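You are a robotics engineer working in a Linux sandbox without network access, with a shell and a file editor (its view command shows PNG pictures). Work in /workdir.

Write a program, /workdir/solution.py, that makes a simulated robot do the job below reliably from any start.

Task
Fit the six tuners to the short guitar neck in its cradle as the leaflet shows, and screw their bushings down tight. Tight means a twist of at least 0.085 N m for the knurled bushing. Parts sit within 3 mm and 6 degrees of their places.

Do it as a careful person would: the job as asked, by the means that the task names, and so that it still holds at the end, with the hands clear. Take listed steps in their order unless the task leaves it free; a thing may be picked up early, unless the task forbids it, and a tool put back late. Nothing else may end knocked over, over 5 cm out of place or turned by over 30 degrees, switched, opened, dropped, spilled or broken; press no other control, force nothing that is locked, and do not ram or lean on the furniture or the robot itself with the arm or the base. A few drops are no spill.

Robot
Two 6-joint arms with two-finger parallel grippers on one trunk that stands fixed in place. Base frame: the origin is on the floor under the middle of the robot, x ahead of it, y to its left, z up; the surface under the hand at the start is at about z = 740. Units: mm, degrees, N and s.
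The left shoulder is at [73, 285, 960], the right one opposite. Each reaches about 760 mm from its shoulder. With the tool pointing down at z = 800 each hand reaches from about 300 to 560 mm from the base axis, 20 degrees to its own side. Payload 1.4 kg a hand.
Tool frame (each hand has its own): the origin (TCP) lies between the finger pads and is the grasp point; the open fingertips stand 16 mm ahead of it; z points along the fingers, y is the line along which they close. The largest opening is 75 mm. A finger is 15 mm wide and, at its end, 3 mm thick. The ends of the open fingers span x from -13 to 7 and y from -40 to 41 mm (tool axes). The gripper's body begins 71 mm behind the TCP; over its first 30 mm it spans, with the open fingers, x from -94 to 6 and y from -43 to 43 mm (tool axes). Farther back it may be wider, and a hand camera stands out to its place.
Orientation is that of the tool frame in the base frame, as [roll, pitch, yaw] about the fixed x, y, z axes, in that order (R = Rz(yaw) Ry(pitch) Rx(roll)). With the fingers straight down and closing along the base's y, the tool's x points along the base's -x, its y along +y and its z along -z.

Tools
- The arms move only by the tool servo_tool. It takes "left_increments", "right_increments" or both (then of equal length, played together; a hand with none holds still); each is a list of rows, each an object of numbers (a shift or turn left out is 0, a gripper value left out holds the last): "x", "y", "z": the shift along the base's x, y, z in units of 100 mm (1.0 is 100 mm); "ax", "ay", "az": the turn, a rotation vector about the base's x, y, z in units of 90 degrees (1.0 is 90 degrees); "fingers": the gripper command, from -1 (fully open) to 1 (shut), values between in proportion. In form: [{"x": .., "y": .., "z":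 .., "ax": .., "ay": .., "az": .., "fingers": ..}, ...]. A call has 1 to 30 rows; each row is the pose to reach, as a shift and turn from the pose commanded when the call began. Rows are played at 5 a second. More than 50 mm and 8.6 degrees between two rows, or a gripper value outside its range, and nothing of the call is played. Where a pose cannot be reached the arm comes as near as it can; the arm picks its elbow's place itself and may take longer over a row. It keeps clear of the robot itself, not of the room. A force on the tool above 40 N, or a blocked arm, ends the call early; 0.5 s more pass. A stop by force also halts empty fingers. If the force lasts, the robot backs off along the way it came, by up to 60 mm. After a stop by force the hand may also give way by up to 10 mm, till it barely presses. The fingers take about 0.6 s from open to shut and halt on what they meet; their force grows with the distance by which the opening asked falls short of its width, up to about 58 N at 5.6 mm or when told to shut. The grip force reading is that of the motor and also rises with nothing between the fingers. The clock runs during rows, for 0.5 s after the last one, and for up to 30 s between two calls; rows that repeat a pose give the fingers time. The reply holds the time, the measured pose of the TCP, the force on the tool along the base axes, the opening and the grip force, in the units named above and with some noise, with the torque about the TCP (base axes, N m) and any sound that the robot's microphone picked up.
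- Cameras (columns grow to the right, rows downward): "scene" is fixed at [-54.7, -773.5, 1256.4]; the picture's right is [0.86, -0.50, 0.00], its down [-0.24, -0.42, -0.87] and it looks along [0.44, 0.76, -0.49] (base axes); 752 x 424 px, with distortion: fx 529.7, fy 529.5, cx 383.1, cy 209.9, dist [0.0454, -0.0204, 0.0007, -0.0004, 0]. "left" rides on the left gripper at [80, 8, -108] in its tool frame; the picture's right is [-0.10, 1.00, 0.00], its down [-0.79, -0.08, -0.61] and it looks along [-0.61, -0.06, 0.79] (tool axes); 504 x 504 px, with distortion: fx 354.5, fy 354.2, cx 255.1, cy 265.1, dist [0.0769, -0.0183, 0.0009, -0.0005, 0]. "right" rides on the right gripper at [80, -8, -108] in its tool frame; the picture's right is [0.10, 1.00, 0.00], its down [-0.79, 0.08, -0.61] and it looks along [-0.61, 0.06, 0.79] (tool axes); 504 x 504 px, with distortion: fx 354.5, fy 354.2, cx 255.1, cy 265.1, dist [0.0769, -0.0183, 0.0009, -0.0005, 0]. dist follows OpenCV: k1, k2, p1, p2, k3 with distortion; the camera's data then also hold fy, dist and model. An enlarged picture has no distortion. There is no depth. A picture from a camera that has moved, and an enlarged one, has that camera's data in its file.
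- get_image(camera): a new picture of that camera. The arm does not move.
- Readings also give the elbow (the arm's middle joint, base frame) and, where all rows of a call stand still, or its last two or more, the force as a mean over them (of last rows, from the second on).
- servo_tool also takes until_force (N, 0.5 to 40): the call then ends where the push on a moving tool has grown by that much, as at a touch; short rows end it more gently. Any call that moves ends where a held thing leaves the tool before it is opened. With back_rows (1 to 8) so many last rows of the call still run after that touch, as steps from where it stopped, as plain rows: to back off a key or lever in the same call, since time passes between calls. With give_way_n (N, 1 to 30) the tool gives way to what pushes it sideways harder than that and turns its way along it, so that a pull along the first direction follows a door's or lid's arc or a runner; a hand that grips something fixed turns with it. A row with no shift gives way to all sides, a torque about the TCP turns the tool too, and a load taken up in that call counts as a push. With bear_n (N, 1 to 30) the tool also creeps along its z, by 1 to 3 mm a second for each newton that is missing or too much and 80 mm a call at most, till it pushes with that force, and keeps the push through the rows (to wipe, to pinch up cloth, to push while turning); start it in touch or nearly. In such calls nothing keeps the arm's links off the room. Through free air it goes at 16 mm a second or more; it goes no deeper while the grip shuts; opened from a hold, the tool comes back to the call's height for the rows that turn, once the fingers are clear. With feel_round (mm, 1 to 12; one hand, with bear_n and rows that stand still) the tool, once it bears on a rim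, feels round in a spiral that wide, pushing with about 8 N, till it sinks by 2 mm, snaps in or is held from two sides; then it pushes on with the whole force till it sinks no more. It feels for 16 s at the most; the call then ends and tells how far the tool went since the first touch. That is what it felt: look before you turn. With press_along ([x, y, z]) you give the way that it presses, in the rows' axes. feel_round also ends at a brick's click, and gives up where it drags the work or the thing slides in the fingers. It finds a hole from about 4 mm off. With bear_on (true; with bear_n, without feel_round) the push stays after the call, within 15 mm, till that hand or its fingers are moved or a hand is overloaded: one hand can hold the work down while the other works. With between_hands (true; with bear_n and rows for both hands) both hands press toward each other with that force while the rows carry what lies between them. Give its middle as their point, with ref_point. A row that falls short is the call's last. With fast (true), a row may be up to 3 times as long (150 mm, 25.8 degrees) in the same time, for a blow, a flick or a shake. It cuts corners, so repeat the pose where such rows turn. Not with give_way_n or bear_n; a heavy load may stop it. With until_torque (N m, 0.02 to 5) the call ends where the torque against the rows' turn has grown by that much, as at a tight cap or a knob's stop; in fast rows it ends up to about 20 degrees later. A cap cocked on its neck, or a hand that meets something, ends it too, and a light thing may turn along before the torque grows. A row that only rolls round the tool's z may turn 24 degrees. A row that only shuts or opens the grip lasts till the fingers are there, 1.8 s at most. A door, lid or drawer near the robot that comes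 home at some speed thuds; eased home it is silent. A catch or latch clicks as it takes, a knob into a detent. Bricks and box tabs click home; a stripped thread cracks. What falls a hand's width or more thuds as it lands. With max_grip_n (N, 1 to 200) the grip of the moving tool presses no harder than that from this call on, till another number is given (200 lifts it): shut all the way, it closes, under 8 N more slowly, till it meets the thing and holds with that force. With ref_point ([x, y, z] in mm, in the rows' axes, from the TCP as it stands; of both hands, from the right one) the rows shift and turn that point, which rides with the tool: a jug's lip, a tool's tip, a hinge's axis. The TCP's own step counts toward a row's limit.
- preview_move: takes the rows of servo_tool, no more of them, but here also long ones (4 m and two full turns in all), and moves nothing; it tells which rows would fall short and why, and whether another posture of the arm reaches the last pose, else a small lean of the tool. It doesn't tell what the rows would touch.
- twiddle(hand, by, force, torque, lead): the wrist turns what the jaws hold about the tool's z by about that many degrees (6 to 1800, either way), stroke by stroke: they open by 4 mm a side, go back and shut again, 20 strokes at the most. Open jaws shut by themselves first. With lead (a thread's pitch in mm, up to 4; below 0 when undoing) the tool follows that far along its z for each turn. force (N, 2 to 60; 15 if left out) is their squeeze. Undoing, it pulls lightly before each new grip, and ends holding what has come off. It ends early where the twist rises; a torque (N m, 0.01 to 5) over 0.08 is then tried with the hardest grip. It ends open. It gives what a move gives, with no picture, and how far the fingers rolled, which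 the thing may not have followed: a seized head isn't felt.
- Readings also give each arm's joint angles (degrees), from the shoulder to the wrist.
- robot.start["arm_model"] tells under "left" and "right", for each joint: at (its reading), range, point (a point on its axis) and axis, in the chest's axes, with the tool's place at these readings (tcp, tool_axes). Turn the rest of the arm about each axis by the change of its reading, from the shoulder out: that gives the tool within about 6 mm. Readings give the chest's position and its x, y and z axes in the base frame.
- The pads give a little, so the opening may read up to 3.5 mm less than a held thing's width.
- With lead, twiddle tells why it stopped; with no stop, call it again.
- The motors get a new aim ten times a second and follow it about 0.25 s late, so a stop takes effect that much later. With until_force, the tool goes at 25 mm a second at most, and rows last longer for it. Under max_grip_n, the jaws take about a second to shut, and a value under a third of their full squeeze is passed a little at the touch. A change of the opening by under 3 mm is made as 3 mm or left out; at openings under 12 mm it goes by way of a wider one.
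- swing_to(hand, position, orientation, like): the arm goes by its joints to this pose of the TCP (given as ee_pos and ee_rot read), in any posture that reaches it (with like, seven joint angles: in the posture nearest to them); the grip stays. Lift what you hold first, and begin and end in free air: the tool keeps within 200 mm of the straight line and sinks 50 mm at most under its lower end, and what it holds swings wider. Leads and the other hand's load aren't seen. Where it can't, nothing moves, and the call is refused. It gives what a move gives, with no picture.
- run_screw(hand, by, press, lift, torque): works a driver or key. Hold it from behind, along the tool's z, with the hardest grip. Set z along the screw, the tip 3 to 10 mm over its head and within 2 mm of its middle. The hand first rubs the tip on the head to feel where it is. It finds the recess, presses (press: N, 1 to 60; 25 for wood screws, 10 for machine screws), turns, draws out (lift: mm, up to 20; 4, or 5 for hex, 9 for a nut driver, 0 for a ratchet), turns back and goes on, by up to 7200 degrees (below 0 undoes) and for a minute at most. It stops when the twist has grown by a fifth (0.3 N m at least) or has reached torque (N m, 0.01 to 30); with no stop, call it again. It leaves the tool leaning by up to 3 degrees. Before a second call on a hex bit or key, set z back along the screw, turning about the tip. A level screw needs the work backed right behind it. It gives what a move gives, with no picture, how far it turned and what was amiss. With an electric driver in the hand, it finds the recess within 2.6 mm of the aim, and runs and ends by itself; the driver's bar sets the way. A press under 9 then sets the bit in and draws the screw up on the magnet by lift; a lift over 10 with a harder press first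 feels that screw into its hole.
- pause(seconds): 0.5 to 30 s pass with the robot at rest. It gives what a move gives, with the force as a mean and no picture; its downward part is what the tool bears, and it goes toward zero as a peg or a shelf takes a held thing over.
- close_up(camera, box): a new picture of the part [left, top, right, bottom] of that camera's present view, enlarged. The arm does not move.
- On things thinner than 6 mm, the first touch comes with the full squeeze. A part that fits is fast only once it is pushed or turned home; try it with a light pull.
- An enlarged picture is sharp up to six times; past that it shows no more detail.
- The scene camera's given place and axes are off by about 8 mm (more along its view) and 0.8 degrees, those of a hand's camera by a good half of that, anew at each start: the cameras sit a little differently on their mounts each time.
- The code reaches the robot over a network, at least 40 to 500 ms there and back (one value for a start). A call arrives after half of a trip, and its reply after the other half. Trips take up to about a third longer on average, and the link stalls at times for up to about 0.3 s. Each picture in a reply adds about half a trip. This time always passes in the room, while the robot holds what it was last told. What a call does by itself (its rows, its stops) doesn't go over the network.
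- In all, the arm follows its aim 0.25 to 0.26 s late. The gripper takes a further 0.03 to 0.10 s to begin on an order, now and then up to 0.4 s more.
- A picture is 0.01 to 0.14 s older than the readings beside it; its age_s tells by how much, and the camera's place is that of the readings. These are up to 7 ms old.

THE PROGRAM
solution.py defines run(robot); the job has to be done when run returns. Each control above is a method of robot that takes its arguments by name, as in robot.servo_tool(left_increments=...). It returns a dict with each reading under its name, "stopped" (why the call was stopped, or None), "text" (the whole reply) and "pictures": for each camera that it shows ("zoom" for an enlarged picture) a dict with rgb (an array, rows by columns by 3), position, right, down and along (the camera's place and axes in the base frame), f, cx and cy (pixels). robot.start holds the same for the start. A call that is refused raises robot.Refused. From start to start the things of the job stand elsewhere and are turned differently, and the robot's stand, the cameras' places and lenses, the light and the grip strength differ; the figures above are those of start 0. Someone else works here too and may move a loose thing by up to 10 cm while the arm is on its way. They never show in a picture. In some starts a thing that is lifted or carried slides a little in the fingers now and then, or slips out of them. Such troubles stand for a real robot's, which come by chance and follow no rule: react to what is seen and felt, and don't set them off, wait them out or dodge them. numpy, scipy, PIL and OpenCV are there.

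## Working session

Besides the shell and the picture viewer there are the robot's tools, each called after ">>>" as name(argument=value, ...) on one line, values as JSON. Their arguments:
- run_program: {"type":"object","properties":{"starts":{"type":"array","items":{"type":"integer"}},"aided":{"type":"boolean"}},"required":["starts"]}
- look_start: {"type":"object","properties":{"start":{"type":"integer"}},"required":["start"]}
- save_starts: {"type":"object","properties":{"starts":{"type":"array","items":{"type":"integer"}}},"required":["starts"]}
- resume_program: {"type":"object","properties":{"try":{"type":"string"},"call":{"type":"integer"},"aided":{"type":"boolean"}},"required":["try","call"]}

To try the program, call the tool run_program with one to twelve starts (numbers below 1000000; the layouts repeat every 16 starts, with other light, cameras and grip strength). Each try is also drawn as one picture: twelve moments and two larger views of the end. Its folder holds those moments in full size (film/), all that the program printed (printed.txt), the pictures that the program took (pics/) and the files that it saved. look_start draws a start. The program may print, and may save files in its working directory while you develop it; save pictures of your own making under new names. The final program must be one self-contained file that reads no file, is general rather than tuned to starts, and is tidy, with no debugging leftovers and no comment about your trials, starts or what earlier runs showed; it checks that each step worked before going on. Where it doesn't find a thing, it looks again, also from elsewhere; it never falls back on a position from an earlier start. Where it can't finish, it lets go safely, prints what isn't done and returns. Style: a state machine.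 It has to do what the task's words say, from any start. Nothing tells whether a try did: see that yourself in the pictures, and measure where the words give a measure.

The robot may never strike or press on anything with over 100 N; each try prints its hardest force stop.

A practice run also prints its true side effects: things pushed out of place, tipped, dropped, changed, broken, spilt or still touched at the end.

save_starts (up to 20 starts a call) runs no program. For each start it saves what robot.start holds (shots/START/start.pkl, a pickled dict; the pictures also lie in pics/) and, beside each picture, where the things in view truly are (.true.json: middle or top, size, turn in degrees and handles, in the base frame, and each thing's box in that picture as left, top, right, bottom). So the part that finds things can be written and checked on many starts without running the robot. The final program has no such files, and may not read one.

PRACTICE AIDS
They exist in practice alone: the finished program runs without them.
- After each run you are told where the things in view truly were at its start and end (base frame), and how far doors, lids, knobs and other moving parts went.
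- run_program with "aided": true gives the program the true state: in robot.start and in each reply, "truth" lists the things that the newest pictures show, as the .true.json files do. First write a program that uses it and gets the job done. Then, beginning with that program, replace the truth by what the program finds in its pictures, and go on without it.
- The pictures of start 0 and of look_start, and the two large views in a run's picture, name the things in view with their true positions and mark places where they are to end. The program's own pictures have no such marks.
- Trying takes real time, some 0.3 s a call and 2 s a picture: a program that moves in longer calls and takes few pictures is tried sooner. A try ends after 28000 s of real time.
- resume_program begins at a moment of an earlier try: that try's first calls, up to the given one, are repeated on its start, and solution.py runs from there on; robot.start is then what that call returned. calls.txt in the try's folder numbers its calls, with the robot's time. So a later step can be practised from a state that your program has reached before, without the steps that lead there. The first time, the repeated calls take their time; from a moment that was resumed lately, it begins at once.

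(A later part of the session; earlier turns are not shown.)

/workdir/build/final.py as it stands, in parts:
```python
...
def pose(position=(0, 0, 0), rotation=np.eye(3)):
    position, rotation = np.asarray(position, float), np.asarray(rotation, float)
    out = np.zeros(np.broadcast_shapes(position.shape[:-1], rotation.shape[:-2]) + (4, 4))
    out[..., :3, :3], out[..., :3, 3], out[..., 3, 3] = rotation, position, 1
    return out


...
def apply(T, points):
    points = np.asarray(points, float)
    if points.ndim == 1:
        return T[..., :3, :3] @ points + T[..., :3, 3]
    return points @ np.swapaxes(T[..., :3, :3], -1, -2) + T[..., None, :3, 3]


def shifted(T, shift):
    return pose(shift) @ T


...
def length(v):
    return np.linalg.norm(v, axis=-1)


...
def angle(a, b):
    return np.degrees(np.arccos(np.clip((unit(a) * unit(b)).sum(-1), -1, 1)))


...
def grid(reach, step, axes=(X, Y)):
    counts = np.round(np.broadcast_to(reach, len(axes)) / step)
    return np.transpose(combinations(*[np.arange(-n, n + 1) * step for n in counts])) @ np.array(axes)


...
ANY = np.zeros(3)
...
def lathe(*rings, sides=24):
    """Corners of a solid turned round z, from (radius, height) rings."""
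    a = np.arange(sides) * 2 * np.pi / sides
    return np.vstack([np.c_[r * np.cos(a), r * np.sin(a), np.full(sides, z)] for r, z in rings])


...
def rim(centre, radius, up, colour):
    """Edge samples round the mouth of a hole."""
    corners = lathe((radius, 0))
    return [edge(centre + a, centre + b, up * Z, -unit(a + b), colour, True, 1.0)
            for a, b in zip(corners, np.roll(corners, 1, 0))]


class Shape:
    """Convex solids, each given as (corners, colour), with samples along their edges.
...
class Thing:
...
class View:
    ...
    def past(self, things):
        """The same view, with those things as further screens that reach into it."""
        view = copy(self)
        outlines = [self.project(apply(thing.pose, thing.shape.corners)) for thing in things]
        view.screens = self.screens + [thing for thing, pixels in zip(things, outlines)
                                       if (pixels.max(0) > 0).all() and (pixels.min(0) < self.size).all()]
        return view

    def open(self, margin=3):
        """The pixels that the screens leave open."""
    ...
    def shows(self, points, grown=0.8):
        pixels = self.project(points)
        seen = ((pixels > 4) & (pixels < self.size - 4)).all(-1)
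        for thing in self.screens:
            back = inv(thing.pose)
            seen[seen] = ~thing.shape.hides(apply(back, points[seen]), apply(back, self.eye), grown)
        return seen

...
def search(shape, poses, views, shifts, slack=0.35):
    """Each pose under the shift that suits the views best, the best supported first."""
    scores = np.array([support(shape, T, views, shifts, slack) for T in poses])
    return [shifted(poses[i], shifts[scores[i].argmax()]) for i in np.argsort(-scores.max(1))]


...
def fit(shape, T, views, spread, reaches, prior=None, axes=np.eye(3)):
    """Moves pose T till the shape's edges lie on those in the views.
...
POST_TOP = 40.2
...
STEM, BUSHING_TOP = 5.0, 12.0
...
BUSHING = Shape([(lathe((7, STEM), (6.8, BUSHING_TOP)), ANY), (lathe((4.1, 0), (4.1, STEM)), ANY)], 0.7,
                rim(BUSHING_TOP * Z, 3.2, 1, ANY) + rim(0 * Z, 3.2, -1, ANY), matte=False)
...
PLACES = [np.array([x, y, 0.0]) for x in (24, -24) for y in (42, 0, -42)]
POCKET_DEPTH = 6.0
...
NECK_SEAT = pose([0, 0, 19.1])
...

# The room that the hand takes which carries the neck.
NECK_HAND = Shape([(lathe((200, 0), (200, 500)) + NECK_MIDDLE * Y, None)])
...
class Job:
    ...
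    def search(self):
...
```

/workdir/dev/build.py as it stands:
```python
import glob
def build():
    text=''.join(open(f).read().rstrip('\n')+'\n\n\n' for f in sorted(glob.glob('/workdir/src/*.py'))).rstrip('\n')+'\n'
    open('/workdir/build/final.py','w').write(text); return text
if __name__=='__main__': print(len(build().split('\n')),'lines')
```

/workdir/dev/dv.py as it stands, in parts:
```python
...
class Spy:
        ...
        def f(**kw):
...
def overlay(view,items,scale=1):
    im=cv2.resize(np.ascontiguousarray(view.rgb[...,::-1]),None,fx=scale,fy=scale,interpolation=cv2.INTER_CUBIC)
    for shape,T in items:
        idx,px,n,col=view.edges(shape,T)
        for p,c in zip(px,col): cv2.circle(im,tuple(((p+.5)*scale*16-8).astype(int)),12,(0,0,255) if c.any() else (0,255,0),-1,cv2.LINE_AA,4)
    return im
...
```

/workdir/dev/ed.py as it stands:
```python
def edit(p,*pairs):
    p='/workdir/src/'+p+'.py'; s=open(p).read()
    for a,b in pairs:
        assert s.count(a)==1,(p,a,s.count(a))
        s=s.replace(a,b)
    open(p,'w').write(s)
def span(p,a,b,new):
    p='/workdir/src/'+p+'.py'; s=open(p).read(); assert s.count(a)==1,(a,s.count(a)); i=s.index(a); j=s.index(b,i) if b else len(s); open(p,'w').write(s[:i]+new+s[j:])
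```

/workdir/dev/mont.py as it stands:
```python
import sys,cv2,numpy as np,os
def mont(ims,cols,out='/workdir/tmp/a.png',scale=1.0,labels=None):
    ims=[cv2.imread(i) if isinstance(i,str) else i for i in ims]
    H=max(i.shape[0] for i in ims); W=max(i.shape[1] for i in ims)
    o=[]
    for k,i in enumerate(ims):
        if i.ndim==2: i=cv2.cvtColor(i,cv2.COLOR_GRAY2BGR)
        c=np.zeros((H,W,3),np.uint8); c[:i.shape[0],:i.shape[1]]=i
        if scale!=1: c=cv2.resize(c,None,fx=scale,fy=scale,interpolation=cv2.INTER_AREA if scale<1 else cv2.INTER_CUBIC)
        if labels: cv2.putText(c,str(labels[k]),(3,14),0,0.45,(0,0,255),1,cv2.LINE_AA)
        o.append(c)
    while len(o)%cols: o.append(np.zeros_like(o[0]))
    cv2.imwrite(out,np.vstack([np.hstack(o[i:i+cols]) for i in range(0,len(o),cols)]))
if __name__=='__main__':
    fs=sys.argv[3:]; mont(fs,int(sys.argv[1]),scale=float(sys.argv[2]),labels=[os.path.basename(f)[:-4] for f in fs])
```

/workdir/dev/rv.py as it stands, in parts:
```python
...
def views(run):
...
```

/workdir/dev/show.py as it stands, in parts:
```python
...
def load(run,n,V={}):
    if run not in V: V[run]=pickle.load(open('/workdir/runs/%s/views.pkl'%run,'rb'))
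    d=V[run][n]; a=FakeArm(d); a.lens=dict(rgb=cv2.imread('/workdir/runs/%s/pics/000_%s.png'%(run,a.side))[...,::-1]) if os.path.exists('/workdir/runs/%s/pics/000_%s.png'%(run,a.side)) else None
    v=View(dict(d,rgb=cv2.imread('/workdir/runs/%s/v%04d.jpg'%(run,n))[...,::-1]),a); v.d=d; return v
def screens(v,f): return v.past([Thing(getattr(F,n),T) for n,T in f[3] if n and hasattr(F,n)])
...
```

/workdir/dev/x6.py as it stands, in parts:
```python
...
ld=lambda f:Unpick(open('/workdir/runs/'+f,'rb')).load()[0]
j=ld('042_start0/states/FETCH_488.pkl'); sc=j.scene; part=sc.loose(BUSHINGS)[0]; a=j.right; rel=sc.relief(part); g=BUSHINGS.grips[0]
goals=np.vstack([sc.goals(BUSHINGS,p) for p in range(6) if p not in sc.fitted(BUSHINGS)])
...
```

```bash
cd /workdir; cat src/9_job.py
```

```text
# ---------------------------------------------------------------- the job

class State(Enum):
    """Each state is carried out by the Job's method of the same name, which returns the next one."""
    CALIBRATE = "calibrate"
    SURVEY = "survey"
    DECIDE = "decide"
    SEARCH = "search"
    FETCH = "fetch"
    CARRY = "carry"
    SEAT_TUNER = "seat_tuner"
    LAY_NECK = "lay_neck"
    LIFT_NECK_OFF = "lift_neck_off"
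    SET_BUSHING = "set_bushing"
    SCREW = "screw"
    INSPECT = "inspect"
    RECOVER = "recover"
    FINISH = "finish"


# A thing in the fingers; offset is its pose in the tool's frame.
Hold = namedtuple("Hold", "arm thing grip offset")

FIRST_LOOKS = [pose([320, y, 980], hand(yaw, 8)) for y, yaw in ((30, -15), (180, 0), (-60, -30))]
OVERVIEW = [(60, -190), (170, -60), (170, 100), (170, 280)]
LIFT = 75
TWIST = 0.2
MOST_TROUBLES, MOST_STEPS, MOST_SEARCHES = 25, 400, 3


class Job:
    def __init__(self, robot):
        self.robot = robot
        self.arms = self.left, self.right = Arm("left", robot), Arm("right", robot)
        self.scene = Scene()
        self.out = set(self.arms)
        self.hold = self.route = self.places = self.place = self.goal = self.neck_home = None
        self.focus, self.searches, self.eyes = None, 0, []
        self.calibrated = self.neck_seated = self.inspected = False
        self.troubles = 0

    def run(self, state=State.CALIBRATE):
        for _ in range(MOST_STEPS):
            if state is State.FINISH or self.troubles > MOST_TROUBLES:
                break
            try:
                state = getattr(self, state.value)()
            except (Trouble, self.robot.Refused) as trouble:
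                print(f"Trouble in {state.name}: {trouble}")
                self.troubles += 1
                state = State.RECOVER
        self.finish()

    # ---- getting about

    def obstacles(self):
        return self.scene.relief(*([self.hold.thing] if self.hold else []))

    def park(self, arm):
        side = np.sign(ARM_BASE[arm.side][1])
        arm.travel(pose([230, 495 * side, 990], hand(45 * side)), self.obstacles())
        self.out.discard(arm)

    def go(self, arm, T, opening=None, beside=None):
        """Brings a tool to a pose, with the other arm parked unless it is to stay beside."""
        for other in self.out - {arm, beside}:
            self.park(other)
        self.out.add(arm)
        arm.travel(T, self.obstacles(), opening)

    def face(self, point, distance, unlike=()):
        """Brings one of the cameras to where it sees a point; returns its arm, or None if neither can."""
        relief = self.obstacles()
        options = [(arm.vantage(point, distance, relief, unlike), arm) for arm in self.arms]
        (cost, T), arm = min(options, key=lambda option: option[0][0] + 1.5 * (option[1] not in self.out))
        if cost < np.inf:
            self.go(arm, T, OPEN)
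            return arm

    # ---- finding out what is where

    def calibrate(self):
        scene = self.scene
        for arm in self.arms:
            arm.errors[:] = 0
            arm.take_charge()
        for T in FIRST_LOOKS:
            self.go(self.left, T, OPEN)
            found = find_cradle(self.left.look(), (15, 15, 15, 6, 6, 6))
            if found.support > 0.4:
                break
        else:
            raise Trouble("the cradle is not to be seen")
        scene.cradle = Thing(CRADLE, flat_on(found.pose, BLOCK_TOP))
        scene.bounds = Thing(UNSURVEYED, scene.cradle.pose)
        sightings = []
        for arm in self.arms:
            for count, T in enumerate(calibration_tour(arm, scene.cradle.position, self.obstacles(), 12)):
                self.go(arm, T, {1: 45, 2: 16}.get(count, OPEN))
                sightings += sight_cradle(arm, scene.cradle, count == 0) + (sight_fingers(arm) if count < 3 else [])
                misfits = calibrate(sightings, scene.cradle) if sightings else []
            if sum(misfit < 8 for misfit, seen in zip(misfits, sightings) if seen.arm is arm) < 9:
                raise Trouble(f"the {arm.side} arm's pictures of the cradle don't agree")
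        self.calibrated, self.focus = True, scene.cradle.position + [60, -180, 0]
        return State.SURVEY

    def survey(self):
        scene, views = self.scene, []
        for _ in range(3):
            unlike = [view.eye for view in views]
            for x, y in OVERVIEW:
                arm = self.face(apply(scene.cradle.pose, [x, y, TABLE - BLOCK_TOP]), 400, unlike)
                views += [arm.look()] if arm else []
            scene.find_large_things(views)
            if scene.neck and scene.board and scene.leaflet:
                break
        if scene.neck is None:
            raise Trouble("the neck is not to be seen")
        if self.neck_home is None:
            self.neck_home = scene.neck.pose
        return State.DECIDE

    def decide(self):
        scene = self.scene
        if scene.neck is None:
            return State.SURVEY
        if len(scene.fitted(TUNERS)) < len(PLACES) and scene.neck_over_block():
            return State.FINISH if scene.fitted(BUSHINGS) else State.LIFT_NECK_OFF
        if max(scene.missing(TUNERS), scene.missing(BUSHINGS)) > 0 and self.searches < MOST_SEARCHES:
            return State.SEARCH
        if len(scene.fitted(TUNERS)) < len(PLACES):
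            return State.FETCH if scene.loose(TUNERS) else State.FINISH
        if not self.neck_seated:
            return State.LAY_NECK if self.inspected else State.INSPECT
        if len(scene.fitted(BUSHINGS)) < len(PLACES) and scene.loose(BUSHINGS):
            return State.FETCH
        if not all(part.tight for part in scene.fitted(BUSHINGS).values()):
            return State.SCREW
        return State.FINISH if self.inspected else State.INSPECT

    def look_for(self, point, searches=0):
        """Starts a new search round a point."""
        self.focus, self.searches = point, searches
        self.scene.seen[:], self.scene.dismissed = False, []

    def search(self):
        point = self.scene.unseen(self.focus)
        if point is None:
            self.look_for(self.focus, self.searches + 1)
            return State.DECIDE
        unlike = [eye for eye, aim in self.eyes if length(aim - point) < 100] if self.searches else []
        arm = self.face(point, 320 - 40 * self.searches, unlike)
        if arm:
            keen = self.searches > 0 or self.troubles > 0 and length(point - self.focus) < 150
            self.eyes.append((self.scene.take_stock(arm, keen).eye, point))
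        return State.DECIDE

    # ---- taking and carrying

    def fetch(self):
        scene = self.scene
        kind = BUSHINGS if self.neck_seated else TUNERS
        self.places = [place for place in range(len(PLACES)) if place not in scene.fitted(kind)]
        goals = np.vstack([scene.goals(kind, place) for place in self.places])
        for relays in (False, True):
            self.route = Route(kind, goals, scene, self.arms, relays)
            choice = self.route.easiest(scene.loose(kind))
            if choice.cost < RELAY + 3:
                break
        if choice.cost == np.inf:
            raise Trouble(f"there is no way to take a {kind.name}")
        part = choice.thing
        for _ in range(4):
            self.go(choice.arm, backed(choice.tool, HOVER), choice.grip.opening)
            if not scene.track_large_things(scene.take_stock(choice.arm)):
                self.look_for(part.position)
                return State.SURVEY
            if part not in scene.parts or not scene.sight(part, choice.arm):
                scene.forget(part)
                self.look_for(part.position)
                return State.DECIDE
            earlier, choice = choice, self.route.pick(part, choice)
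            if choice.cost > earlier.cost + RELAY:
                return State.DECIDE
            same = choice.arm is earlier.arm and choice.grip is earlier.grip
            if same and (strides(gap(earlier.tool, choice.tool)) < (12, 12)).all():
                self.take(choice, 75)
                return State.CARRY
        raise Trouble(f"the {kind.name} looks different from every side")

    def take(self, choice, size):
        """From above a thing: goes down, looks once more, grips and lifts."""
        _, thing, arm, grip_, tool = choice
        grasp = inv(thing.pose) @ tool
        arm.line(backed(tool, LAST_LOOK), hold=2)
        self.scene.track(thing, arm.look(apply(tool, TIP * Z), size), (3, 3, 1, 1, 1, 1))
        tool = thing.pose @ grasp
        arm.line(backed(tool, 6), stride=8, hold=2)
        arm.creep(tool, gain=0.3, hold=2)
        if arm.tool()[2, 3] > tool[2, 3] + 3:
            raise Trouble("the fingers met something on their way down")
        arm.grip(0)
        if abs(arm.width - grip_.width) > 2 + grip_.width / 10:
            raise Trouble(f"the jaws closed on {arm.width:.0f} mm instead of {grip_.width}")
        offset = inv(arm.tool()) @ thing.pose
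        centring = (inv(grasp) - offset)[1, 3] * Y
        self.hold = Hold(arm, thing, grip_, shifted(offset, centring / 2))
        arm.load = apply(self.hold.offset, thing.shape.corners)
        arm.line(raised(tool, 10), stride=5, hold=0)
        arm.line(raised(tool, LIFT) if thing is self.scene.neck else raised(backed(tool, HOVER), 10), hold=2)

    def study_hold(self, view, depth=0.3):
        """Measures how the part lies in the fingers; depth is how unsure its distance from the camera is."""
        arm, part, _, offset = self.hold
        part.pose = view.tool @ offset
        view = self.scene.onto(view, part)
        sight = unit(part.middle - view.eye)
        axes = np.transpose([np.cross(view.tool[:3, 1], sight), view.tool[:3, 1], sight])
        found = fit(part.shape, part.pose, [view], (2, 1, depth, 2, 5, 2), (2, 1.5, 1, 0.7, 0.5), axes=axes)
        if found.support < part.kind.proof or length(gap(part.pose, found.pose)[:3]) > 2.5:
            centre = pose(TIP * Z / 2)
            poses = view.tool @ centre @ pose(rotation=about(Y, np.arange(-42, 43, 6))) @ inv(centre) @ offset
            found = max(found, best_fit(part.shape, poses, view, 8), key=lambda found: found.support)
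        if found.support < part.kind.proof - 0.15:
            raise Trouble(f"the {part.kind.name} is not to be made out in the fingers")
        part.pose = found.pose
        self.hold = self.hold._replace(offset=inv(view.tool) @ part.pose)
        arm.load = apply(self.hold.offset, part.shape.corners)

    def carry(self):
        arm, part, _, offset = self.hold
        part.pose = arm.tool() @ offset
        self.study_hold(arm.look(part.middle, 70), 3)
        goal, T = self.route.destination(self.hold)
        self.go(arm, raised(T, HOVER if goal is None else 35) @ inv(self.hold.offset))
        if goal is not None:
            self.place, self.goal = self.places[goal * len(self.places) // len(self.route.goals)], T
            return State.SET_BUSHING if part.kind is BUSHINGS else State.SEAT_TUNER
        part.pose = arm.tool() @ self.hold.offset
        self.study_hold(arm.look(part.middle, 70))
        self.lay_down(T)
        if not self.scene.sight(part, arm):
            self.scene.forget(part)
            self.look_for(part.position)
        return State.DECIDE

    def lay_down(self, T):
        arm, tool = self.hold.arm, T @ inv(self.hold.offset)
        arm.line(raised(tool, 8), stride=12)
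        arm.creep(raised(tool, -0.5), hold=2)
        self.let_go()

    def let_go(self):
        """Opens the fingers and draws them clear."""
        arm, thing, grip_, offset = self.hold
        tool = arm.tool()
        thing.pose, self.hold, arm.load = tool @ offset, None, np.zeros((0, 3))
        arm.grip(grip_.opening)
        arm.line(backed(tool, 12), stride=6, hold=0)
        arm.line(backed(tool, 45), hold=2)

    # ---- fitting

    def enter(self, find_mouth, overtravel):
        """Brings the held part into an opening; returns its pose at the opening's mouth.

        find_mouth gives that pose from a view, and the view's size; where the part lands on the rim,
        the touch tells how far it is from the camera, and the next try goes a little to one side."""
        arm, part, _, planned = self.hold

        def aim():
            part.pose = arm.tool() @ self.hold.offset
            view = arm.look((part.middle + self.goal[:3, 3]) / 2, 125 if part.kind is TUNERS else 100)
            self.study_hold(view)
            if (strides(gap(planned, self.hold.offset)) > (5, 8)).any():
                raise Trouble(f"the {part.kind.name} has slid in the fingers")
            return find_mouth(view), view.eye

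        mouth, eye = aim()
        arm.line(raised(mouth, 13) @ inv(self.hold.offset), hold=2)
        for aside in (0, 0, 0, 0.7, -0.7, 0, 1.3, -1.3, 0, 0.7, -0.7, 2, -2):
            mouth, eye = aim()
            arm.line(raised(mouth, 5) @ inv(self.hold.offset), stride=4, hold=2)
            mouth, eye = aim()
            mouth = shifted(mouth, aside * unit((mouth[:3, 3] - eye) * [1, 1, 0]))
            arm.creep(raised(mouth, 2) @ inv(self.hold.offset))
            unloaded = arm.force[2]
            if all(self.sink(mouth, depth, unloaded) for depth in overtravel):
                return mouth
            mouth, eye = aim()
            sight = unit(part.position - eye)
            correction = np.clip((mouth[2, 3] - part.position[2]) / sight[2], -1.5, 1.5) * sight
            self.hold = self.hold._replace(offset=shifted(self.hold.offset, correction @ arm.tool()[:3, :3]))
            arm.line(raised(mouth, 13) @ inv(self.hold.offset), stride=8)
        raise Trouble(f"the {part.kind.name} won't go into its place")

    def sink(self, mouth, depth, unloaded):
        """Lowers the held part to a depth under the mouth; tells whether it went there freely."""
        arm, tool = self.hold.arm, raised(mouth, -depth) @ inv(self.hold.offset)
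        arm.creep(tool, hold=2)
        return (arm.tool()[2, 3] - tool[2, 3]) / 2 + (arm.force[2] - unloaded) / 8 < 1.7

    def seat_tuner(self):
        scene, (arm, part, _, _) = self.scene, self.hold
        pocket = scene.pocket(self.place)
        mouth = self.enter(lambda view: scene.local(scene.cradle, view) @ raised(pocket, POCKET_DEPTH), [4.5])
        depth = min(POCKET_DEPTH, apply(inv(self.hold.offset), TIP * Z)[2])
        arm.creep(shifted(mouth, -0.8 * mouth[:3, 0] - depth * Z) @ inv(self.hold.offset), gain=0)
        self.let_go()
        part.place, self.inspected = self.place, False
        if not scene.check_tuner(part, arm.look(part.middle, 130)):
            part.mishaps += 1
            self.look_for(part.position)
        return State.DECIDE

    def set_bushing(self):
        scene, (arm, part, _, _) = self.scene, self.hold
        self.enter(lambda view: pose(scene.post_top(self.place, view), self.goal[:3, :3]), [3.5, 7.5])
        self.let_go()
        part.place, self.inspected = self.place, False
        if scene.check_bushing(part, arm.look(part.middle, 100)) is None:
            self.look_for(part.position)
        return State.DECIDE

    def take_neck(self, goal, beside=None):
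        scene, arm = self.scene, self.left
        for _ in range(3):
            choice = neck_choice(arm, scene, goal)
            if choice.cost == np.inf:
                raise Trouble("there is no way to take the neck")
            self.go(arm, backed(choice.tool, HOVER + 10), choice.grip.opening, beside)
            grasp = inv(scene.neck.pose) @ choice.tool
            if not scene.track(scene.neck, arm.look(), (6, 2, 1, 0.1, 0.3, 0.5)):
                scene.neck = None
                raise Trouble("the neck is no longer where it was")
            if length(gap(choice.tool, scene.neck.pose @ grasp)[:3]) < 6:
                return self.take(choice._replace(tool=scene.neck.pose @ grasp), 200)
        raise Trouble("the neck keeps shifting")

    def lay_neck(self):
        """The left hand lowers the neck over the posts, led by the right hand's camera."""
        scene, arm, watcher = self.scene, self.left, self.right
        seat = scene.cradle.pose @ NECK_SEAT
        reserved = [Thing(NECK, raised(T, LIFT)) for T in (scene.neck.pose, seat)] + [Thing(NECK_HAND, seat)]
        cost, T = watcher.vantage(seat[:3, 3], 200, Relief([scene.bounds, *scene.things(scene.trunk), *reserved]))
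        if cost == np.inf:
            raise Trouble("the right camera can't watch the posts")
        self.go(watcher, T, OPEN)
        seat = scene.local(scene.cradle, watcher.look(scene.cradle.position, 190)) @ seat
        self.take_neck(seat, watcher)
        self.inspected = False
        arm.line(raised(seat, 42) @ inv(self.hold.offset), stride=15, hold=3)

        def miss(height, gain):
            scene.neck.pose = arm.tool() @ self.hold.offset
            view = watcher.look(apply(scene.neck.pose, [0, 30, 0]), 250)
            if not scene.track_neck(view):
                raise Trouble("the neck is not to be seen over the block")
            step = gap(arm.tool() @ self.hold.offset, scene.neck.pose)
            self.hold = self.hold._replace(offset=inv(arm.tool()) @ nudged(arm.tool() @ self.hold.offset, gain * step))
            return gap(scene.neck.pose, raised(seat, height))

        for _ in range(5):
            for height, tolerance in ((38, 3), (32, 1.2)):
                for count in range(6):
                    error = miss(height, 0.6 if count else 1)
                    if length(error[:2]) < tolerance and abs(error[2]) < 2 and length(error[3:]) < 0.6:
                        break
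                    arm.creep(raised(seat, height) @ inv(self.hold.offset), hold=2)
            arm.creep(raised(seat, 21) @ inv(self.hold.offset), hold=2)
            if miss(21, 0)[2] > -4.5:
                break
            arm.line(raised(seat, 42) @ inv(self.hold.offset), stride=6, hold=2)
        else:
            raise Trouble("the neck won't go over the posts")
        for height in (10, 3, -1.5):
            arm.creep(raised(seat, height) @ inv(self.hold.offset), hold=2)
            miss(height, 0)
        self.let_go()
        scene.neck.pose = seat
        return State.INSPECT

    def lift_neck_off(self):
        self.take_neck(self.neck_home)
        self.neck_seated = self.inspected = False
        self.left.line(raised(self.neck_home, LIFT) @ inv(self.hold.offset), stride=15)
        self.lay_down(self.neck_home)
        return State.INSPECT

    def screw(self):
        scene = self.scene
        part = min((part for part in scene.fitted(BUSHINGS).values() if not part.tight), key=lambda part: part.place)
        foot = apply(scene.neck.pose, PLACES[part.place] + 3.5 * Z)
        arm, tools = strokes(self.arms, foot, scene.relief(part))
        middle = tools[len(tools) // 2]
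        self.go(arm, raised(middle, 45), BUSHINGS.grips[0].opening)
        self.inspected = False
        arm.line(raised(middle, 20), hold=2)
        view = arm.look(part.middle, 100)
        if scene.check_bushing(part, view) is None:
            raise Trouble("a bushing is no longer on its post")
        error = np.r_[part.position[:2], apply(scene.local(scene.neck, view), foot)[2]] - foot
        path = arm.joints(shifted(tools, error))
        arm.line(shifted(middle, error), stride=8)
        arm.follow(path[:len(path) // 2][::-4], fast=True)
        tight = self.tighten(arm, path)
        arm.grip(BUSHINGS.grips[0].opening)
        arm.line(raised(arm.tool(), 12), stride=6, hold=0)
        arm.line(raised(arm.tool(), 20), hold=2)
        height = scene.check_bushing(part, arm.look(part.middle, 100))
        part.tight = tight and height is not None and height < 2.5
        if not part.tight:
            raise Trouble("a bushing did not come down tight")
        return State.DECIDE

    def tighten(self, arm, path):
        """Turns a bushing stroke by stroke till it resists; tells whether it then took the wanted twist."""
        drag, stroke = [], np.linspace(0, len(path) - 1, int(len(path) / 4.6) + 2).round().astype(int)
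        for _ in range(int(9 * 72 / len(path)) + 2):
            arm.follow(path[:1], opening=BUSHINGS.grips[0].opening, fast=True)
            arm.grip(0)
            if abs(arm.width - BUSHINGS.grips[0].width) > 2.5:
                raise Trouble("the jaws missed the bushing's head")
            free = arm.follow(path[stroke[1:]], free=False, fast=True, until_torque=0.1)
            twist = arm.torque[2] - (np.median(drag) if drag else 0.08)
            if free and twist < 0.08:
                drag.append(arm.torque[2])
            else:
                at = np.abs(path[:, 5] - arm.q[5]).argmin()
                twists = []
                for q in path[at + 1:at + 12]:
                    arm.follow([q], free=False)
                    twists.append(arm.torque[2] - (np.median(drag) if drag else 0.1))
                    if len(twists) > 1 and min(twists[-2:]) > TWIST:
                        return True
            arm.grip(BUSHINGS.grips[0].opening)
            at = np.abs(path[:, 5] - arm.q[5]).argmin()
            arm.follow(path[stroke[stroke <= at][::-1]], hold=0, fast=True)
        return False

    # ---- checking and clearing up

    def inspect(self):
        """Looks over cradle, neck and fitted parts, and believes only what it sees."""
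        scene, eyes = self.scene, []
        for distance, size in ((210, 220), (260, 300), (330, 500)):
            arm = self.face(scene.cradle.position + 20 * Z, distance, eyes)
            if arm:
                view = arm.look(scene.cradle.position + 15 * Z, size)
                eyes.append(view.eye)
                if scene.track_cradle(view):
                    break
        else:
            scene.neck = None
            raise Trouble("the cradle or the neck on it is not to be made out")
        self.neck_seated = scene.neck_is_seated()
        bushings = scene.fitted(BUSHINGS)
        for place, tuner in scene.fitted(TUNERS).items():
            if not bushings and not scene.check_tuner(tuner, view):
                self.look_for(tuner.position)
        for bushing in bushings.values():
            if not bushing.tight and scene.check_bushing(bushing, view) is None:
                self.look_for(bushing.position)
        self.inspected = True
        return State.DECIDE

    def recover(self):
        """Gives a part that is still held a second chance; else empties the hands and takes a fresh look."""
        if self.holding() and isinstance(self.hold.thing, Part) and self.hold.thing.mishaps < 2:
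            self.hold.thing.mishaps += 1
            self.rise(self.hold.arm)
            return State.CARRY
        self.empty_hands()
        if not self.calibrated:
            return State.CALIBRATE
        return State.INSPECT if self.scene.neck else State.SURVEY

    def holding(self):
        return self.hold is not None and self.hold.arm.width > 0.6 * self.hold.grip.width

    def rise(self, arm):
        tool = arm.tool()
        tools = [backed(tool, height) for height in np.arange(5, np.clip(BLOCK_TOP + 100 - tool[2, 3], 0, 70), 5)]
        arm.line(([tool] + [T for T in tools if arm.margin(T) > -2])[-1], stride=8, hold=2)

    def empty_hands(self):
        if self.hold:
            arm, thing = self.hold.arm, self.hold.thing
            try:
                if self.holding():
                    self.put_away()
            except Trouble as trouble:
                print(f"Letting go where the hand is: {trouble}")
                self.set_down()
            self.hold, arm.load = None, np.zeros((0, 3))
            self.scene.forget(thing)
            self.look_for(arm.tool()[:3, 3])
        for arm in self.out:
            if arm.width < 50:
                arm.grip(arm.width + 12)
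            self.rise(arm)

    def put_away(self):
        """Lays what is held on a free part of the table."""
        arm, thing, grip_, offset = self.hold
        self.rise(arm)
        if thing is self.scene.neck:
            arm.line(raised(self.neck_home, LIFT + 10) @ inv(offset), stride=15)
            return self.lay_down(self.neck_home)
        rotation = arm.tool()[:3, :3]
        height = 1.5 - (arm.body() @ rotation[2]).min()
        tools = pose(clearings(self.scene, [arm])[:, None] + height * Z, about(Z, np.arange(0, 360, 15)) @ rotation)
        cost, index = cheapest(arm, raised(tools, 3), np.zeros(tools.shape[:2]), grip_, self.obstacles())
        if cost == np.inf:
            raise Trouble("there is no free place within reach")
        self.go(arm, raised(tools[index], HOVER))
        self.lay_down(tools[index] @ offset)

    def set_down(self):
        """Lowers the hand till it touches, and opens it."""
        arm, tool = self.hold.arm, self.hold.arm.tool()
        try:
            arm.line(raised(tool, TABLE - apply(tool, arm.body())[:, 2].min()), stride=5, until_force=7)
        except Trouble as trouble:
            print(f"Touched down: {trouble}")
        self.let_go()

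    def finish(self):
        try:
            self.empty_hands()
            for arm in list(self.out):
                self.park(arm)
        except (Trouble, self.robot.Refused) as trouble:
            print(f"The hands could not be parked: {trouble}")
        bushings = self.scene.fitted(BUSHINGS).values()
        left_over = {"tuners not in their pockets": len(PLACES) - len(self.scene.fitted(TUNERS)),
                     "neck not in its seat": int(not self.neck_seated),
                     "bushings not screwed tight": len(PLACES) - sum(part.tight for part in bushings)}
        undone = [f"{count} {what}" for what, count in left_over.items() if count]
        print("Not done: " + ", ".join(undone) if undone else "All six tuners are fitted and their bushings are tight.")


def run(robot):
    Job(robot).run()
```

```bash
cd /workdir; grep -v "examine\|^  hold" runs/044_start0/log.txt | awk '/== SCREW/{f=1} f' | cut -c1-170 | head -90; tail -5 runs/044_start0/calls.txt
```

```text
== SCREW [513 t=782 real=49 pics=8]
  strokes right 240 lean 0 q3min 94
    local v8 N0.78 [-0.   1.8  0.2  0.   0.   0. ]
  check_bushing 4.23 v8 N0.78 B0.92 [341.1 -62.2 789.9] t0.1 b0 | bush[341, -63, 798] y-58 t0
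    local v8 N0.78 B0.92 [-0.   1.8  0.2  0.   0.   0. ]
    turn True q6 108 lag 1.68 err [-0.9 -1.  -0.1] F [ 2.9  2.7 -0.7] M [-0.01  0.01  0.06]
    turn True q6 108 lag 1.58 err [-0.5 -0.8  0.3] F [ 2.8  3.4 -0.7] M [ 0.   -0.02  0.04]
    turn True q6 108 lag 1.99 err [-0.2 -1.1 -1.3] F [ 0.2  0.5 -0.6] M [-0.01  0.    0.06]
    turn True q6 108 lag 1.84 err [-1.2  1.   0.5] F [ 3.3  2.6 -0.4] M [ 0.01 -0.02  0.06]
    turn True q6 108 lag 1.76 err [-1.1  1.   0.2] F [2.8 1.7 0.4] M [-0.04 -0.01  0.08]
    turn True q6 108 lag 1.99 err [-0.8 -0.7 -0.1] F [3.1 1.9 0.5] M [-0.08 -0.06  0.07]
    turn True q6 108 lag 2.31 err [-1.   0.6  0.1] F [1.8 0.  0.4] M [-0.07  0.05  0.08]
    turn True q6 108 lag 2.24 err [-0.9  0.2 -0.2] F [ 1.8  1.6 -0.3] M [-0.03  0.03  0.04]
    turn True q6 108 lag 1.98 err [-0.4  0.1 -0.4] F [ 2.8  2.6 -0.6] M [-0.09  0.04  0.09]
   [566] servo_tool stopped=stopped in row 5 (right hand): the torque grew by the amount asked; the commanded pose is now the measured one | 
    turn False q6 -48 lag 0.00 err [0. 0. 0.] F [2.2 2.4 2.2] M [ 0.06 -0.12 -0.14]
    turn True q6 -48 lag 4.40 err [ 0.2 -1.2  0. ] F [2.1 1.4 2.4] M [-0.06  0.26  0.16]
    turn True q6 -43 lag 4.10 err [-0.2 -1.3  0.1] F [-3.  -2.6  1.2] M [ 0.14 -0.08  0.2 ]
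    turn True q6 -39 lag 4.10 err [ 0.2 -1.2 -0.3] F [-4.  -3.9  1.8] M [ 0.08 -0.06  0.17]
    turn True q6 -34 lag 4.43 err [ 0.2 -1.1 -0.4] F [-3.6 -3.9  2.7] M [ 0.12 -0.08  0.24]
    turn True q6 -30 lag 4.49 err [ 0.2 -1.  -0.2] F [-3.9 -2.9  0.1] M [-0.02 -0.01  0.28]
    turn True q6 -26 lag 4.74 err [ 0.1 -0.9 -0.1] F [-3.4 -2.8 -0.1] M [-0.04  0.1   0.33]
    local v9 N0.62 [ 0.2  2.2  0.2  0.  -0.   0. ]
  check_bushing -1.32 v9 N0.62 B0.81 [340.3 -61.9 784.4] t0.2 b0 | bush[341, -62, 792] y-95 t0
== SCREW [576 t=914 real=282 pics=10]
  strokes right 245 lean 0 q3min 102
    local v10 N0.71 [ 0.3  0.7  0.1  0.  -0.  -0.1]
  check_bushing 5.11 v10 N0.71 B0.93 [ 341.  -104.4  790.8] t0.1 b-0 | bush[341, -104, 798] y14 t0
    local v10 N0.71 B0.93 [ 0.3  0.6  0.1  0.  -0.  -0.1]
    turn True q6 113 lag 1.83 err [-0.2  1.   0.5] F [ 2.2  2.2 -0.2] M [-0.01  0.    0.  ]
    turn True q6 113 lag 1.68 err [-0.6  0.4 -0.1] F [ 2.8  2.7 -0.4] M [-0.03  0.01  0.04]
    turn True q6 113 lag 1.53 err [-0.5  0.3 -0.1] F [ 3.8  2.3 -0.1] M [ 0.01 -0.02  0.05]
    turn True q6 113 lag 1.85 err [-1.2  0.9 -0. ] F [2.4 0.9 0.8] M [-0.07  0.01  0.03]
    turn True q6 113 lag 2.00 err [-0.6  0.2 -0.3] F [3.6 0.8 0.1] M [-0.02 -0.03  0.09]
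    turn True q6 112 lag 2.25 err [-0.   0.9  0.6] F [2.8 1.  0. ] M [-0.05  0.04  0.04]
    turn True q6 113 lag 1.86 err [-0.7  0.6  0.2] F [ 2.9  1.7 -1.2] M [ 0.05 -0.03  0.05]
    turn True q6 113 lag 1.42 err [-0.7  0.4  0.1] F [ 1.4  1.  -1. ] M [-0.02  0.    0.04]
    turn True q6 113 lag 2.01 err [-0.   0.3 -1.1] F [ 3.3  1.7 -0.7] M [ 0.04 -0.03  0.05]
   [629] servo_tool stopped=stopped in row 3 (right hand): the torque grew by the amount asked; the commanded pose is now the measured one | 
    turn False q6 -86 lag 0.00 err [0. 0. 0.] F [1.5 1.9 2.4] M [ 0.23 -0.07 -0.16]
    turn True q6 -86 lag 4.62 err [ 0.6 -0.7 -0.1] F [2.4 0.2 0.5] M [-0.16  0.13  0.22]
    turn True q6 -81 lag 4.70 err [ 0.  -0.6 -0.4] F [-1.9 -4.5  1.1] M [-0.01  0.04  0.24]
    turn True q6 -76 lag 4.79 err [ 0.1 -0.6 -0.5] F [-2.7 -3.8  0.9] M [ 0.07 -0.06  0.29]
    turn True q6 -72 lag 5.00 err [ 0.2 -0.4 -0.5] F [-3.4 -4.   0.1] M [ 0.02 -0.07  0.27]
    local v11 N0.84 [ 1.   0.7 -0.3  0.  -0.2  0. ]
  check_bushing 3.24 v11 N0.84 B0.84 [ 342.1 -105.1  788.6] t0.2 b0 | bush[341, -104, 792] y-21 t0
PRINT Trouble in SCREW: a bushing did not come down tight
== RECOVER [637 t=1044 real=493 pics=12]
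END [637 t=1044 real=493 pics=12]
633 1040.5 s servo_tool
634 1041.6 s servo_tool
635 1042.9 s servo_tool
636 1044.2 s servo_tool
637 1044.3 s close_up
```

```bash
cd /workdir; python3 dev/show.py 044_start0 8,9,10,11 both
```

```text
8 [('NECK', np.float64(0.78), array([ 316.1, -103.1,  790.8]), 0), ('BUSHING', np.float64(0.92), array([341.1, -62.2, 789.9]), 0), ('NECK', np.float64(0.78), array([ 316.1, -103.1,  790.8]), 0)]
9 [('NECK', np.float64(0.62), array([ 316.4, -102.7,  790.8]), 0), ('BUSHING', np.float64(0.81), array([340.3, -61.9, 784.4]), 0)]
10 [('NECK', np.float64(0.71), array([ 316.5, -104.2,  790.7]), 0), ('BUSHING', np.float64(0.93), array([ 341. , -104.4,  790.8]), 0), ('NECK', np.float64(0.71), array([ 316.5, -104.3,  790.7]), 0)]
11 [('NECK', np.float64(0.84), array([ 317.2, -104.2,  790.3]), 0), ('BUSHING', np.float64(0.84), array([ 342.1, -105.1,  788.6]), 0)]
```

View /workdir/tmp/a.png

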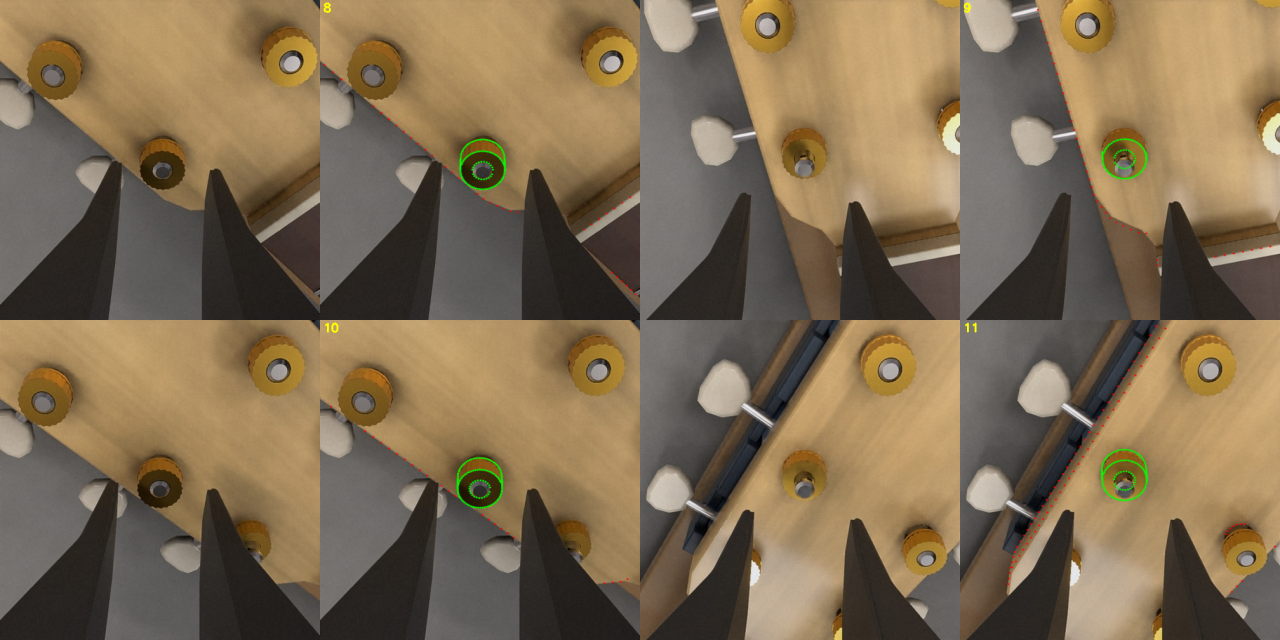

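```bash
cd /workdir/dev; python3 - <<'E'
from dv import *
V=pickle.load(open('/workdir/runs/044_start0/views.pkl','rb'))
for n in (8,9,10,11):
    print(n,[(t['name'][-12:],t['centre'],t.get('yaw'),t.get('tilt')) for t in V[n]['truth'] if 'sealed' in t['name'] or 'neck' in t['name'] or 'cradle' in t['name']])
print(V[11]['truth'][0])
E
cat dv.py; ls /workdir/runs/044_start0
```

```text
8 [(' guitar neck', [317.0, 113.0, 790.0], -90.0, 0), ('sealed tuner', [278.0, -147.0, 785.0], 90.0, 0), ('sealed tuner', [356.0, -63.0, 785.0], -91.0, 0), ('sealed tuner', [356.0, -105.0, 785.0], -90.0, 0), ('sealed tuner', [356.0, -147.0, 785.0], -90.0, 0), ('sealed tuner', [278.0, -105.0, 785.0], 91.0, 0), ('sealed tuner', [278.0, -63.0, 785.0], 90.0, 0), ('neck cradle', [317.0, 120.0, 765.0], -90.0, 0)]
9 [(' guitar neck', [317.0, 113.0, 790.0], -90.0, 0), ('sealed tuner', [278.0, -146.0, 785.0], 90.0, 0), ('sealed tuner', [356.0, -63.0, 786.0], -93.0, 0), ('sealed tuner', [356.0, -104.0, 785.0], -91.0, 0), ('sealed tuner', [356.0, -146.0, 785.0], -90.0, 0), ('sealed tuner', [278.0, -105.0, 785.0], 91.0, 0), ('sealed tuner', [278.0, -63.0, 785.0], 91.0, 0), ('neck cradle', [317.0, 120.0, 765.0], -90.0, 0)]
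10 [(' guitar neck', [317.0, 113.0, 790.0], -90.0, 0), ('sealed tuner', [278.0, -146.0, 785.0], 90.0, 0), ('sealed tuner', [356.0, -63.0, 786.0], -93.0, 0), ('sealed tuner', [356.0, -104.0, 785.0], -91.0, 0), ('sealed tuner', [356.0, -146.0, 785.0], -90.0, 0), ('sealed tuner', [278.0, -105.0, 785.0], 91.0, 0), ('sealed tuner', [278.0, -63.0, 785.0], 91.0, 0), ('neck cradle', [317.0, 120.0, 765.0], -90.0, 0)]
11 [(' guitar neck', [317.0, 113.0, 790.0], -90.0, 0), ('sealed tuner', [278.0, -146.0, 785.0], 90.0, 0), ('sealed tuner', [356.0, -63.0, 786.0], -92.0, 0), ('sealed tuner', [356.0, -105.0, 786.0], -95.0, 0), ('sealed tuner', [357.0, -146.0, 785.0], -90.0, 0), ('sealed tuner', [278.0, -104.0, 785.0], 91.0, 0), ('sealed tuner', [278.0, -62.0, 785.0], 91.0, 0), ('neck cradle', [317.0, 121.0, 765.0], -90.0, 0)]
{'name': 'short guitar neck', 'centre': [317.0, 113.0, 790.0], 'size': [596.0, 75.0, 26.0], 'yaw': -90.0, 'tilt': 0, 'foot_top_z': [777.0, 804.0]}
"""dev helpers around the built program"""
import sys,time,pickle,os,cv2,numpy as np
sys.path[:0]=['/workdir/build','/workdir/dev']
import final as F
from final import *
np.set_printoptions(precision=2,suppress=True,linewidth=200)
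class Spy:
    """wraps the robot: counts calls, keeps the truth, prints stops"""
    def __init__(s,robot): s.r=robot; s.start=robot.start; s.Refused=robot.Refused; s.n=0; s.truth=robot.start.get('truth',[]); s.known={}; s.last=robot.start; s.t0=time.time(); s.npic=0
    def __getattr__(s,name):
        def f(**kw):
            r=getattr(s.r,name)(**kw); s.n+=1
            if 'clock' in r: s.last=r
            if r['pictures']: s.truth=r.get('truth',[]); s.npic+=1
            head=r['text'].split('clock')[0].strip()
            if 'clock' in r and (r['stopped'] or head): print('   [%d] %s stopped=%s | %s'%(s.n,name,r['stopped'],head[:250]))
            for l in r['text'].split('\n'):
                if 'sound' in l or ('out of reach' in l and l not in head): print('   [%d]'%s.n,l[:250])
            return r
        return f
    def stamp(s): return '[%d t=%.0f real=%.0f pics=%d]'%(s.n,s.last['clock'],time.time()-s.t0,s.npic)
def overlay(view,items,scale=1):
    im=cv2.resize(np.ascontiguousarray(view.rgb[...,::-1]),None,fx=scale,fy=scale,interpolation=cv2.INTER_CUBIC)
    for shape,T in items:
        idx,px,n,col=view.edges(shape,T)
        for p,c in zip(px,col): cv2.circle(im,tuple(((p+.5)*scale*16-8).astype(int)),12,(0,0,255) if c.any() else (0,255,0),-1,cv2.LINE_AA,4)
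    return im
def pack(v,**kw):
    return dict(png=cv2.imencode('.png',v.rgb)[1],f=v.f,cx=v.centre[0],cy=v.centre[1],side=v.arm.side,q=v.q,slack=v.slack,width=v.width,errors=v.arm.errors.copy(),mount=v.arm.given_mount,**kw)
class FakeArm(ArmModel):
    def __init__(s,d): s.side=d['side']; s.errors=d['errors']; s.given_mount=d['mount']; s.q=d['q']; s.slack=d['slack']; s.width=d['width']
def unpack(d,errors=None,run=None):
    a=FakeArm(d)
    if run: a.lens=dict(rgb=cv2.imread(run+'/pics/000_%s.png'%a.side)[...,::-1])
    if errors is not None: a.errors=errors
    v=View(dict(d,rgb=cv2.imdecode(d['png'],1)),a); v.d=d; return v
from mont import mont
calls.txt
film
film.png
log.txt
pics
printed.txt
solution.py
states
v0000.jpg
v0001.jpg
v0002.jpg
v0003.jpg
v0004.jpg
v0005.jpg
v0006.jpg
v0007.jpg
v0008.jpg
v0009.jpg
v0010.jpg
v0011.jpg
views.pkl
```

```bash
cd /workdir/dev; python3 - <<'E'
from ed import *
edit('4_models',('''# The room that the hand takes which carries the neck.''','''POST_OUT = POST_TOP - POCKET_DEPTH - NECK_SEAT[2, 3]


@lru_cache(maxsize=None)
def mounted(height):
    """A bushing on its post, with its head at a height over the headstock: origin in the mouth of the hole."""
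    solids = [solid + (height - STEM) * Z for solid in BUSHING.solids]
    post = lathe((2.95, 0), (2.95, POST_OUT - 1.2), (2.1, POST_OUT))
    return Shape([(solid, ANY) for solid in (*solids, post)], 0.7, rim(solids[0][-1] * Z, 3.2, 1, ANY), matte=False)


# The room that the hand takes which carries the neck.'''))
E
python3 build.py; cat > t1.py <<'E'
from show import *
for run in ('041_start0','042_start0','043_start0','044_start0'):
    V=pickle.load(open('/workdir/runs/%s/views.pkl'%run,'rb'))
    for n,d in enumerate(V):
        fs=[f for f in d['fits'] if f[0]=='BUSHING']
        if d['size']==100 and fs and d['width']>20 and fs[-1][1][2,3]>780:
            v=load(run,n); f=fs[-1]; v=screens(v,f)
            N=[g for g in d['fits'] if g[0]=='NECK'][0][1]
            pl=min(PLACES,key=lambda p:length(apply(N,p)-f[1][:3,3]))
            T=pose(apply(N,pl)*[1,1,0]+790.3*Z)
            t=time.time(); out=[]
            for h in np.arange(0,8.1,1):
                r=search(mounted(h),[T],[v],grid(4,0.5))[0]
                g=fit(mounted(h),r,[v],(2,2,0.2,1,1,0.01),(0.7,0.5,0.4)); out.append((g.support,h,g.pose))
            b=max(out,key=lambda o:o[0])
            tr=min([t for t in d['truth'] if 'knurled' in t['name']],key=lambda t:length(np.subtract(t['centre'],T[:3,3])))
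            print(run,n,'ang %.0f'%angle(v.eye-T[:3,3],Z),np.array([o[0] for o in out]),b[1],b[2][:3,3],tr['centre'],'%.2f'%(time.time()-t))
E
python3 t1.py
```

```text
2086 lines
044_start0 7 ang 7 [0.86 0.89 0.9  0.91 0.92 0.91 0.91 0.9  0.9 ] 4.0 [292.5  -63.49 790.31] [293.0, -63.0, 798.0] 0.68
044_start0 8 ang 29 [0.77 0.77 0.75 0.77 0.81 0.84 0.92 0.92 0.9 ] 6.0 [340.47 -62.9  790.3 ] [341.0, -63.0, 798.0] 0.37
044_start0 9 ang 27 [0.87 0.9  0.88 0.85 0.82 0.82 0.82 0.54 0.55] 1.0 [340.13 -63.02 790.31] [341.0, -62.0, 792.0] 0.41
044_start0 10 ang 29 [0.79 0.75 0.78 0.81 0.83 0.85 0.94 0.93 0.91] 6.0 [ 340.77 -104.62  790.3 ] [341.0, -104.0, 798.0] 0.54
044_start0 11 ang 26 [0.85 0.85 0.87 0.84 0.82 0.8  0.8  0.8  0.79] 2.0 [ 341.66 -104.55  790.31] [341.0, -104.0, 792.0] 0.60
```

```bash
cd /workdir/dev; cat > t1.py <<'E'
from show import *
for run in ('041_start0','042_start0','043_start0','044_start0'):
    V=pickle.load(open('/workdir/runs/%s/views.pkl'%run,'rb'))
    for n,d in list(enumerate(V))[::3]:
        fs=[f for f in d['fits'] if f[0]=='NECK']
        if d['size']==100 and fs:
            v=load(run,n); N=fs[0][1]; v=v.past([Thing(NECK,N)])
            for pl in PLACES:
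                T=pose(apply(N,pl))
                if not v.shows(apply(T,grid(8,4)+10*Z)).all(): continue
                out=[]
                for h in np.arange(1,7.1,2):
                    r=search(mounted(h),[T],[v],grid(3,0.5))[0]
                    g=fit(mounted(h),r,[v],(2,2,0.2,1,1,0.01),(0.7,0.5,0.4)); out.append((g.support,h,g.pose))
                b=max(out,key=lambda o:o[0])
                tr=[t['centre'][2] for t in d['truth'] if 'knurled' in t['name'] and length(np.subtract(t['centre'],T[:3,3]))<11]
                print(run[:3],n,'ang %.0f'%angle(v.eye-T[:3,3],Z),np.array([o[0] for o in out]),b[1],(b[2]-T)[:2,3],tr)
E
python3 t1.py | awk 'NR%2==0' | head -50
```

```text
(no output)
```

```bash
cd /workdir/dev; sed -i 's/v=v.past(\[Thing(NECK,N)\])/v=v.past([Thing(NECK,N)]); pass/; s/grid(8,4)+10\*Z)).all()/grid(6,3)+10*Z)).all()/' t1.py; python3 t1.py | head -5;  python3 - <<'E'
import pickle,sys
from dv import *
for run in ('041_start0','042_start0','043_start0','044_start0'):
    V=pickle.load(open('/workdir/runs/%s/views.pkl'%run,'rb'))
    print(run,len(V),[(n,d['size']) for n,d in enumerate(V) if any(f[0]=='NECK' for f in d['fits'])][:40])
E
```

```text
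044 9 ang 27 [0.9  0.85 0.57 0.53] 1.0 [-0.26 -2.49] [792.0]
041_start0 20 [(1, None), (2, 200), (3, 250), (4, 250), (5, 250), (6, 250), (7, 250), (8, 250), (9, 250), (10, 250), (11, 250), (12, 250), (13, 250), (14, 250), (15, 250), (16, 200)]
042_start0 60 [(5, 75), (6, 75), (7, 75), (8, 75), (13, 75), (14, 75), (15, 75), (16, 75), (17, 75), (18, 75), (19, 75), (25, 75), (26, 75), (27, 75), (28, 75), (29, 75), (30, 75), (31, 75), (36, 75), (37, 75), (38, 75), (39, 75), (40, 75), (41, 75), (42, 75), (47, 75), (48, 75), (49, 75), (50, 75), (51, 75), (52, 75), (53, 75)]
043_start0 0 []
044_start0 12 [(4, 100), (5, 100), (6, 100), (7, 100), (8, 100), (9, 100), (10, 100), (11, 100)]
```

```bash
cd /workdir/dev; sed -i "s/d\['size'\]==100 and fs/d['size'] in (75,100) and fs/; s/v=v.past(\[Thing(NECK,N)\]); pass/pass/; s/\[::3\]/[::2]/" t1.py; python3 t1.py | head -50
```

```text
042 6 ang 27 [0.43 0.48 0.47 0.38] 3.0 [ 0.09 -0.31] []
042 8 ang 24 [0.68 0.81 0.88 0.93] 7.0 [-0.08 -0.15] [798.0]
042 14 ang 28 [0.48 0.54 0.54 0.44] 5.0 [-0.06 -0.73] []
042 26 ang 27 [0.44 0.41 0.54 0.44] 5.0 [ 0.17 -0.58] []
042 30 ang 30 [0.53 0.47 0.48 0.51] 1.0 [1.09 1.02] []
042 36 ang 26 [0.43 0.49 0.48 0.4 ] 3.0 [ 1.7  -3.17] []
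042 40 ang 28 [0.4  0.38 0.48 0.4 ] 5.0 [-0.18 -0.64] []
042 42 ang 24 [0.74 0.79 0.87 0.92] 7.0 [ 0.04 -1.8 ] [798.0]
042 48 ang 27 [0.46 0.51 0.51 0.39] 5.0 [-0.1  -0.52] []
042 50 ang 41 [0.58 0.66 0.78 0.89] 7.0 [-0.39 -0.28] [798.0]
044 4 ang 10 [0.88 0.92 0.92 0.93] 7.0 [ 0.34 -1.19] [798.0]
044 8 ang 29 [0.77 0.78 0.84 0.92] 7.0 [-0.18 -2.44] [798.0]
044 8 ang 22 [0.69 0.76 0.84 0.87] 7.0 [-0.01 -1.84] [798.0]
044 10 ang 29 [0.78 0.81 0.85 0.93] 7.0 [-0.33 -0.9 ] [798.0]
044 10 ang 23 [0.71 0.79 0.86 0.91] 7.0 [-0.41 -0.31] [798.0]
044 10 ang 21 [0.73 0.81 0.89 0.93] 7.0 [ 0.52 -0.9 ] [798.0]
```

```bash
cd /workdir/dev; cat > t2.py <<'E'
from show import *
ims=[]
for run,n,dy in (('044_start0',8,-2.4),('044_start0',9,-2.5),('041_start0',16,0),('042_start0',42,-1.8)):
    v=load(run,n); f=[f for f in v.d['fits'] if f[0]=='NECK'][0]
    ims.append(overlay(screens(v,f),[(NECK,shifted(f[1],dy*Y))],1.25))
cv2.imwrite('/workdir/tmp/a.png',np.vstack([np.hstack(ims[:2]),np.hstack(ims[2:])]))
E
python3 t2.py
```

```text
(no output)
```

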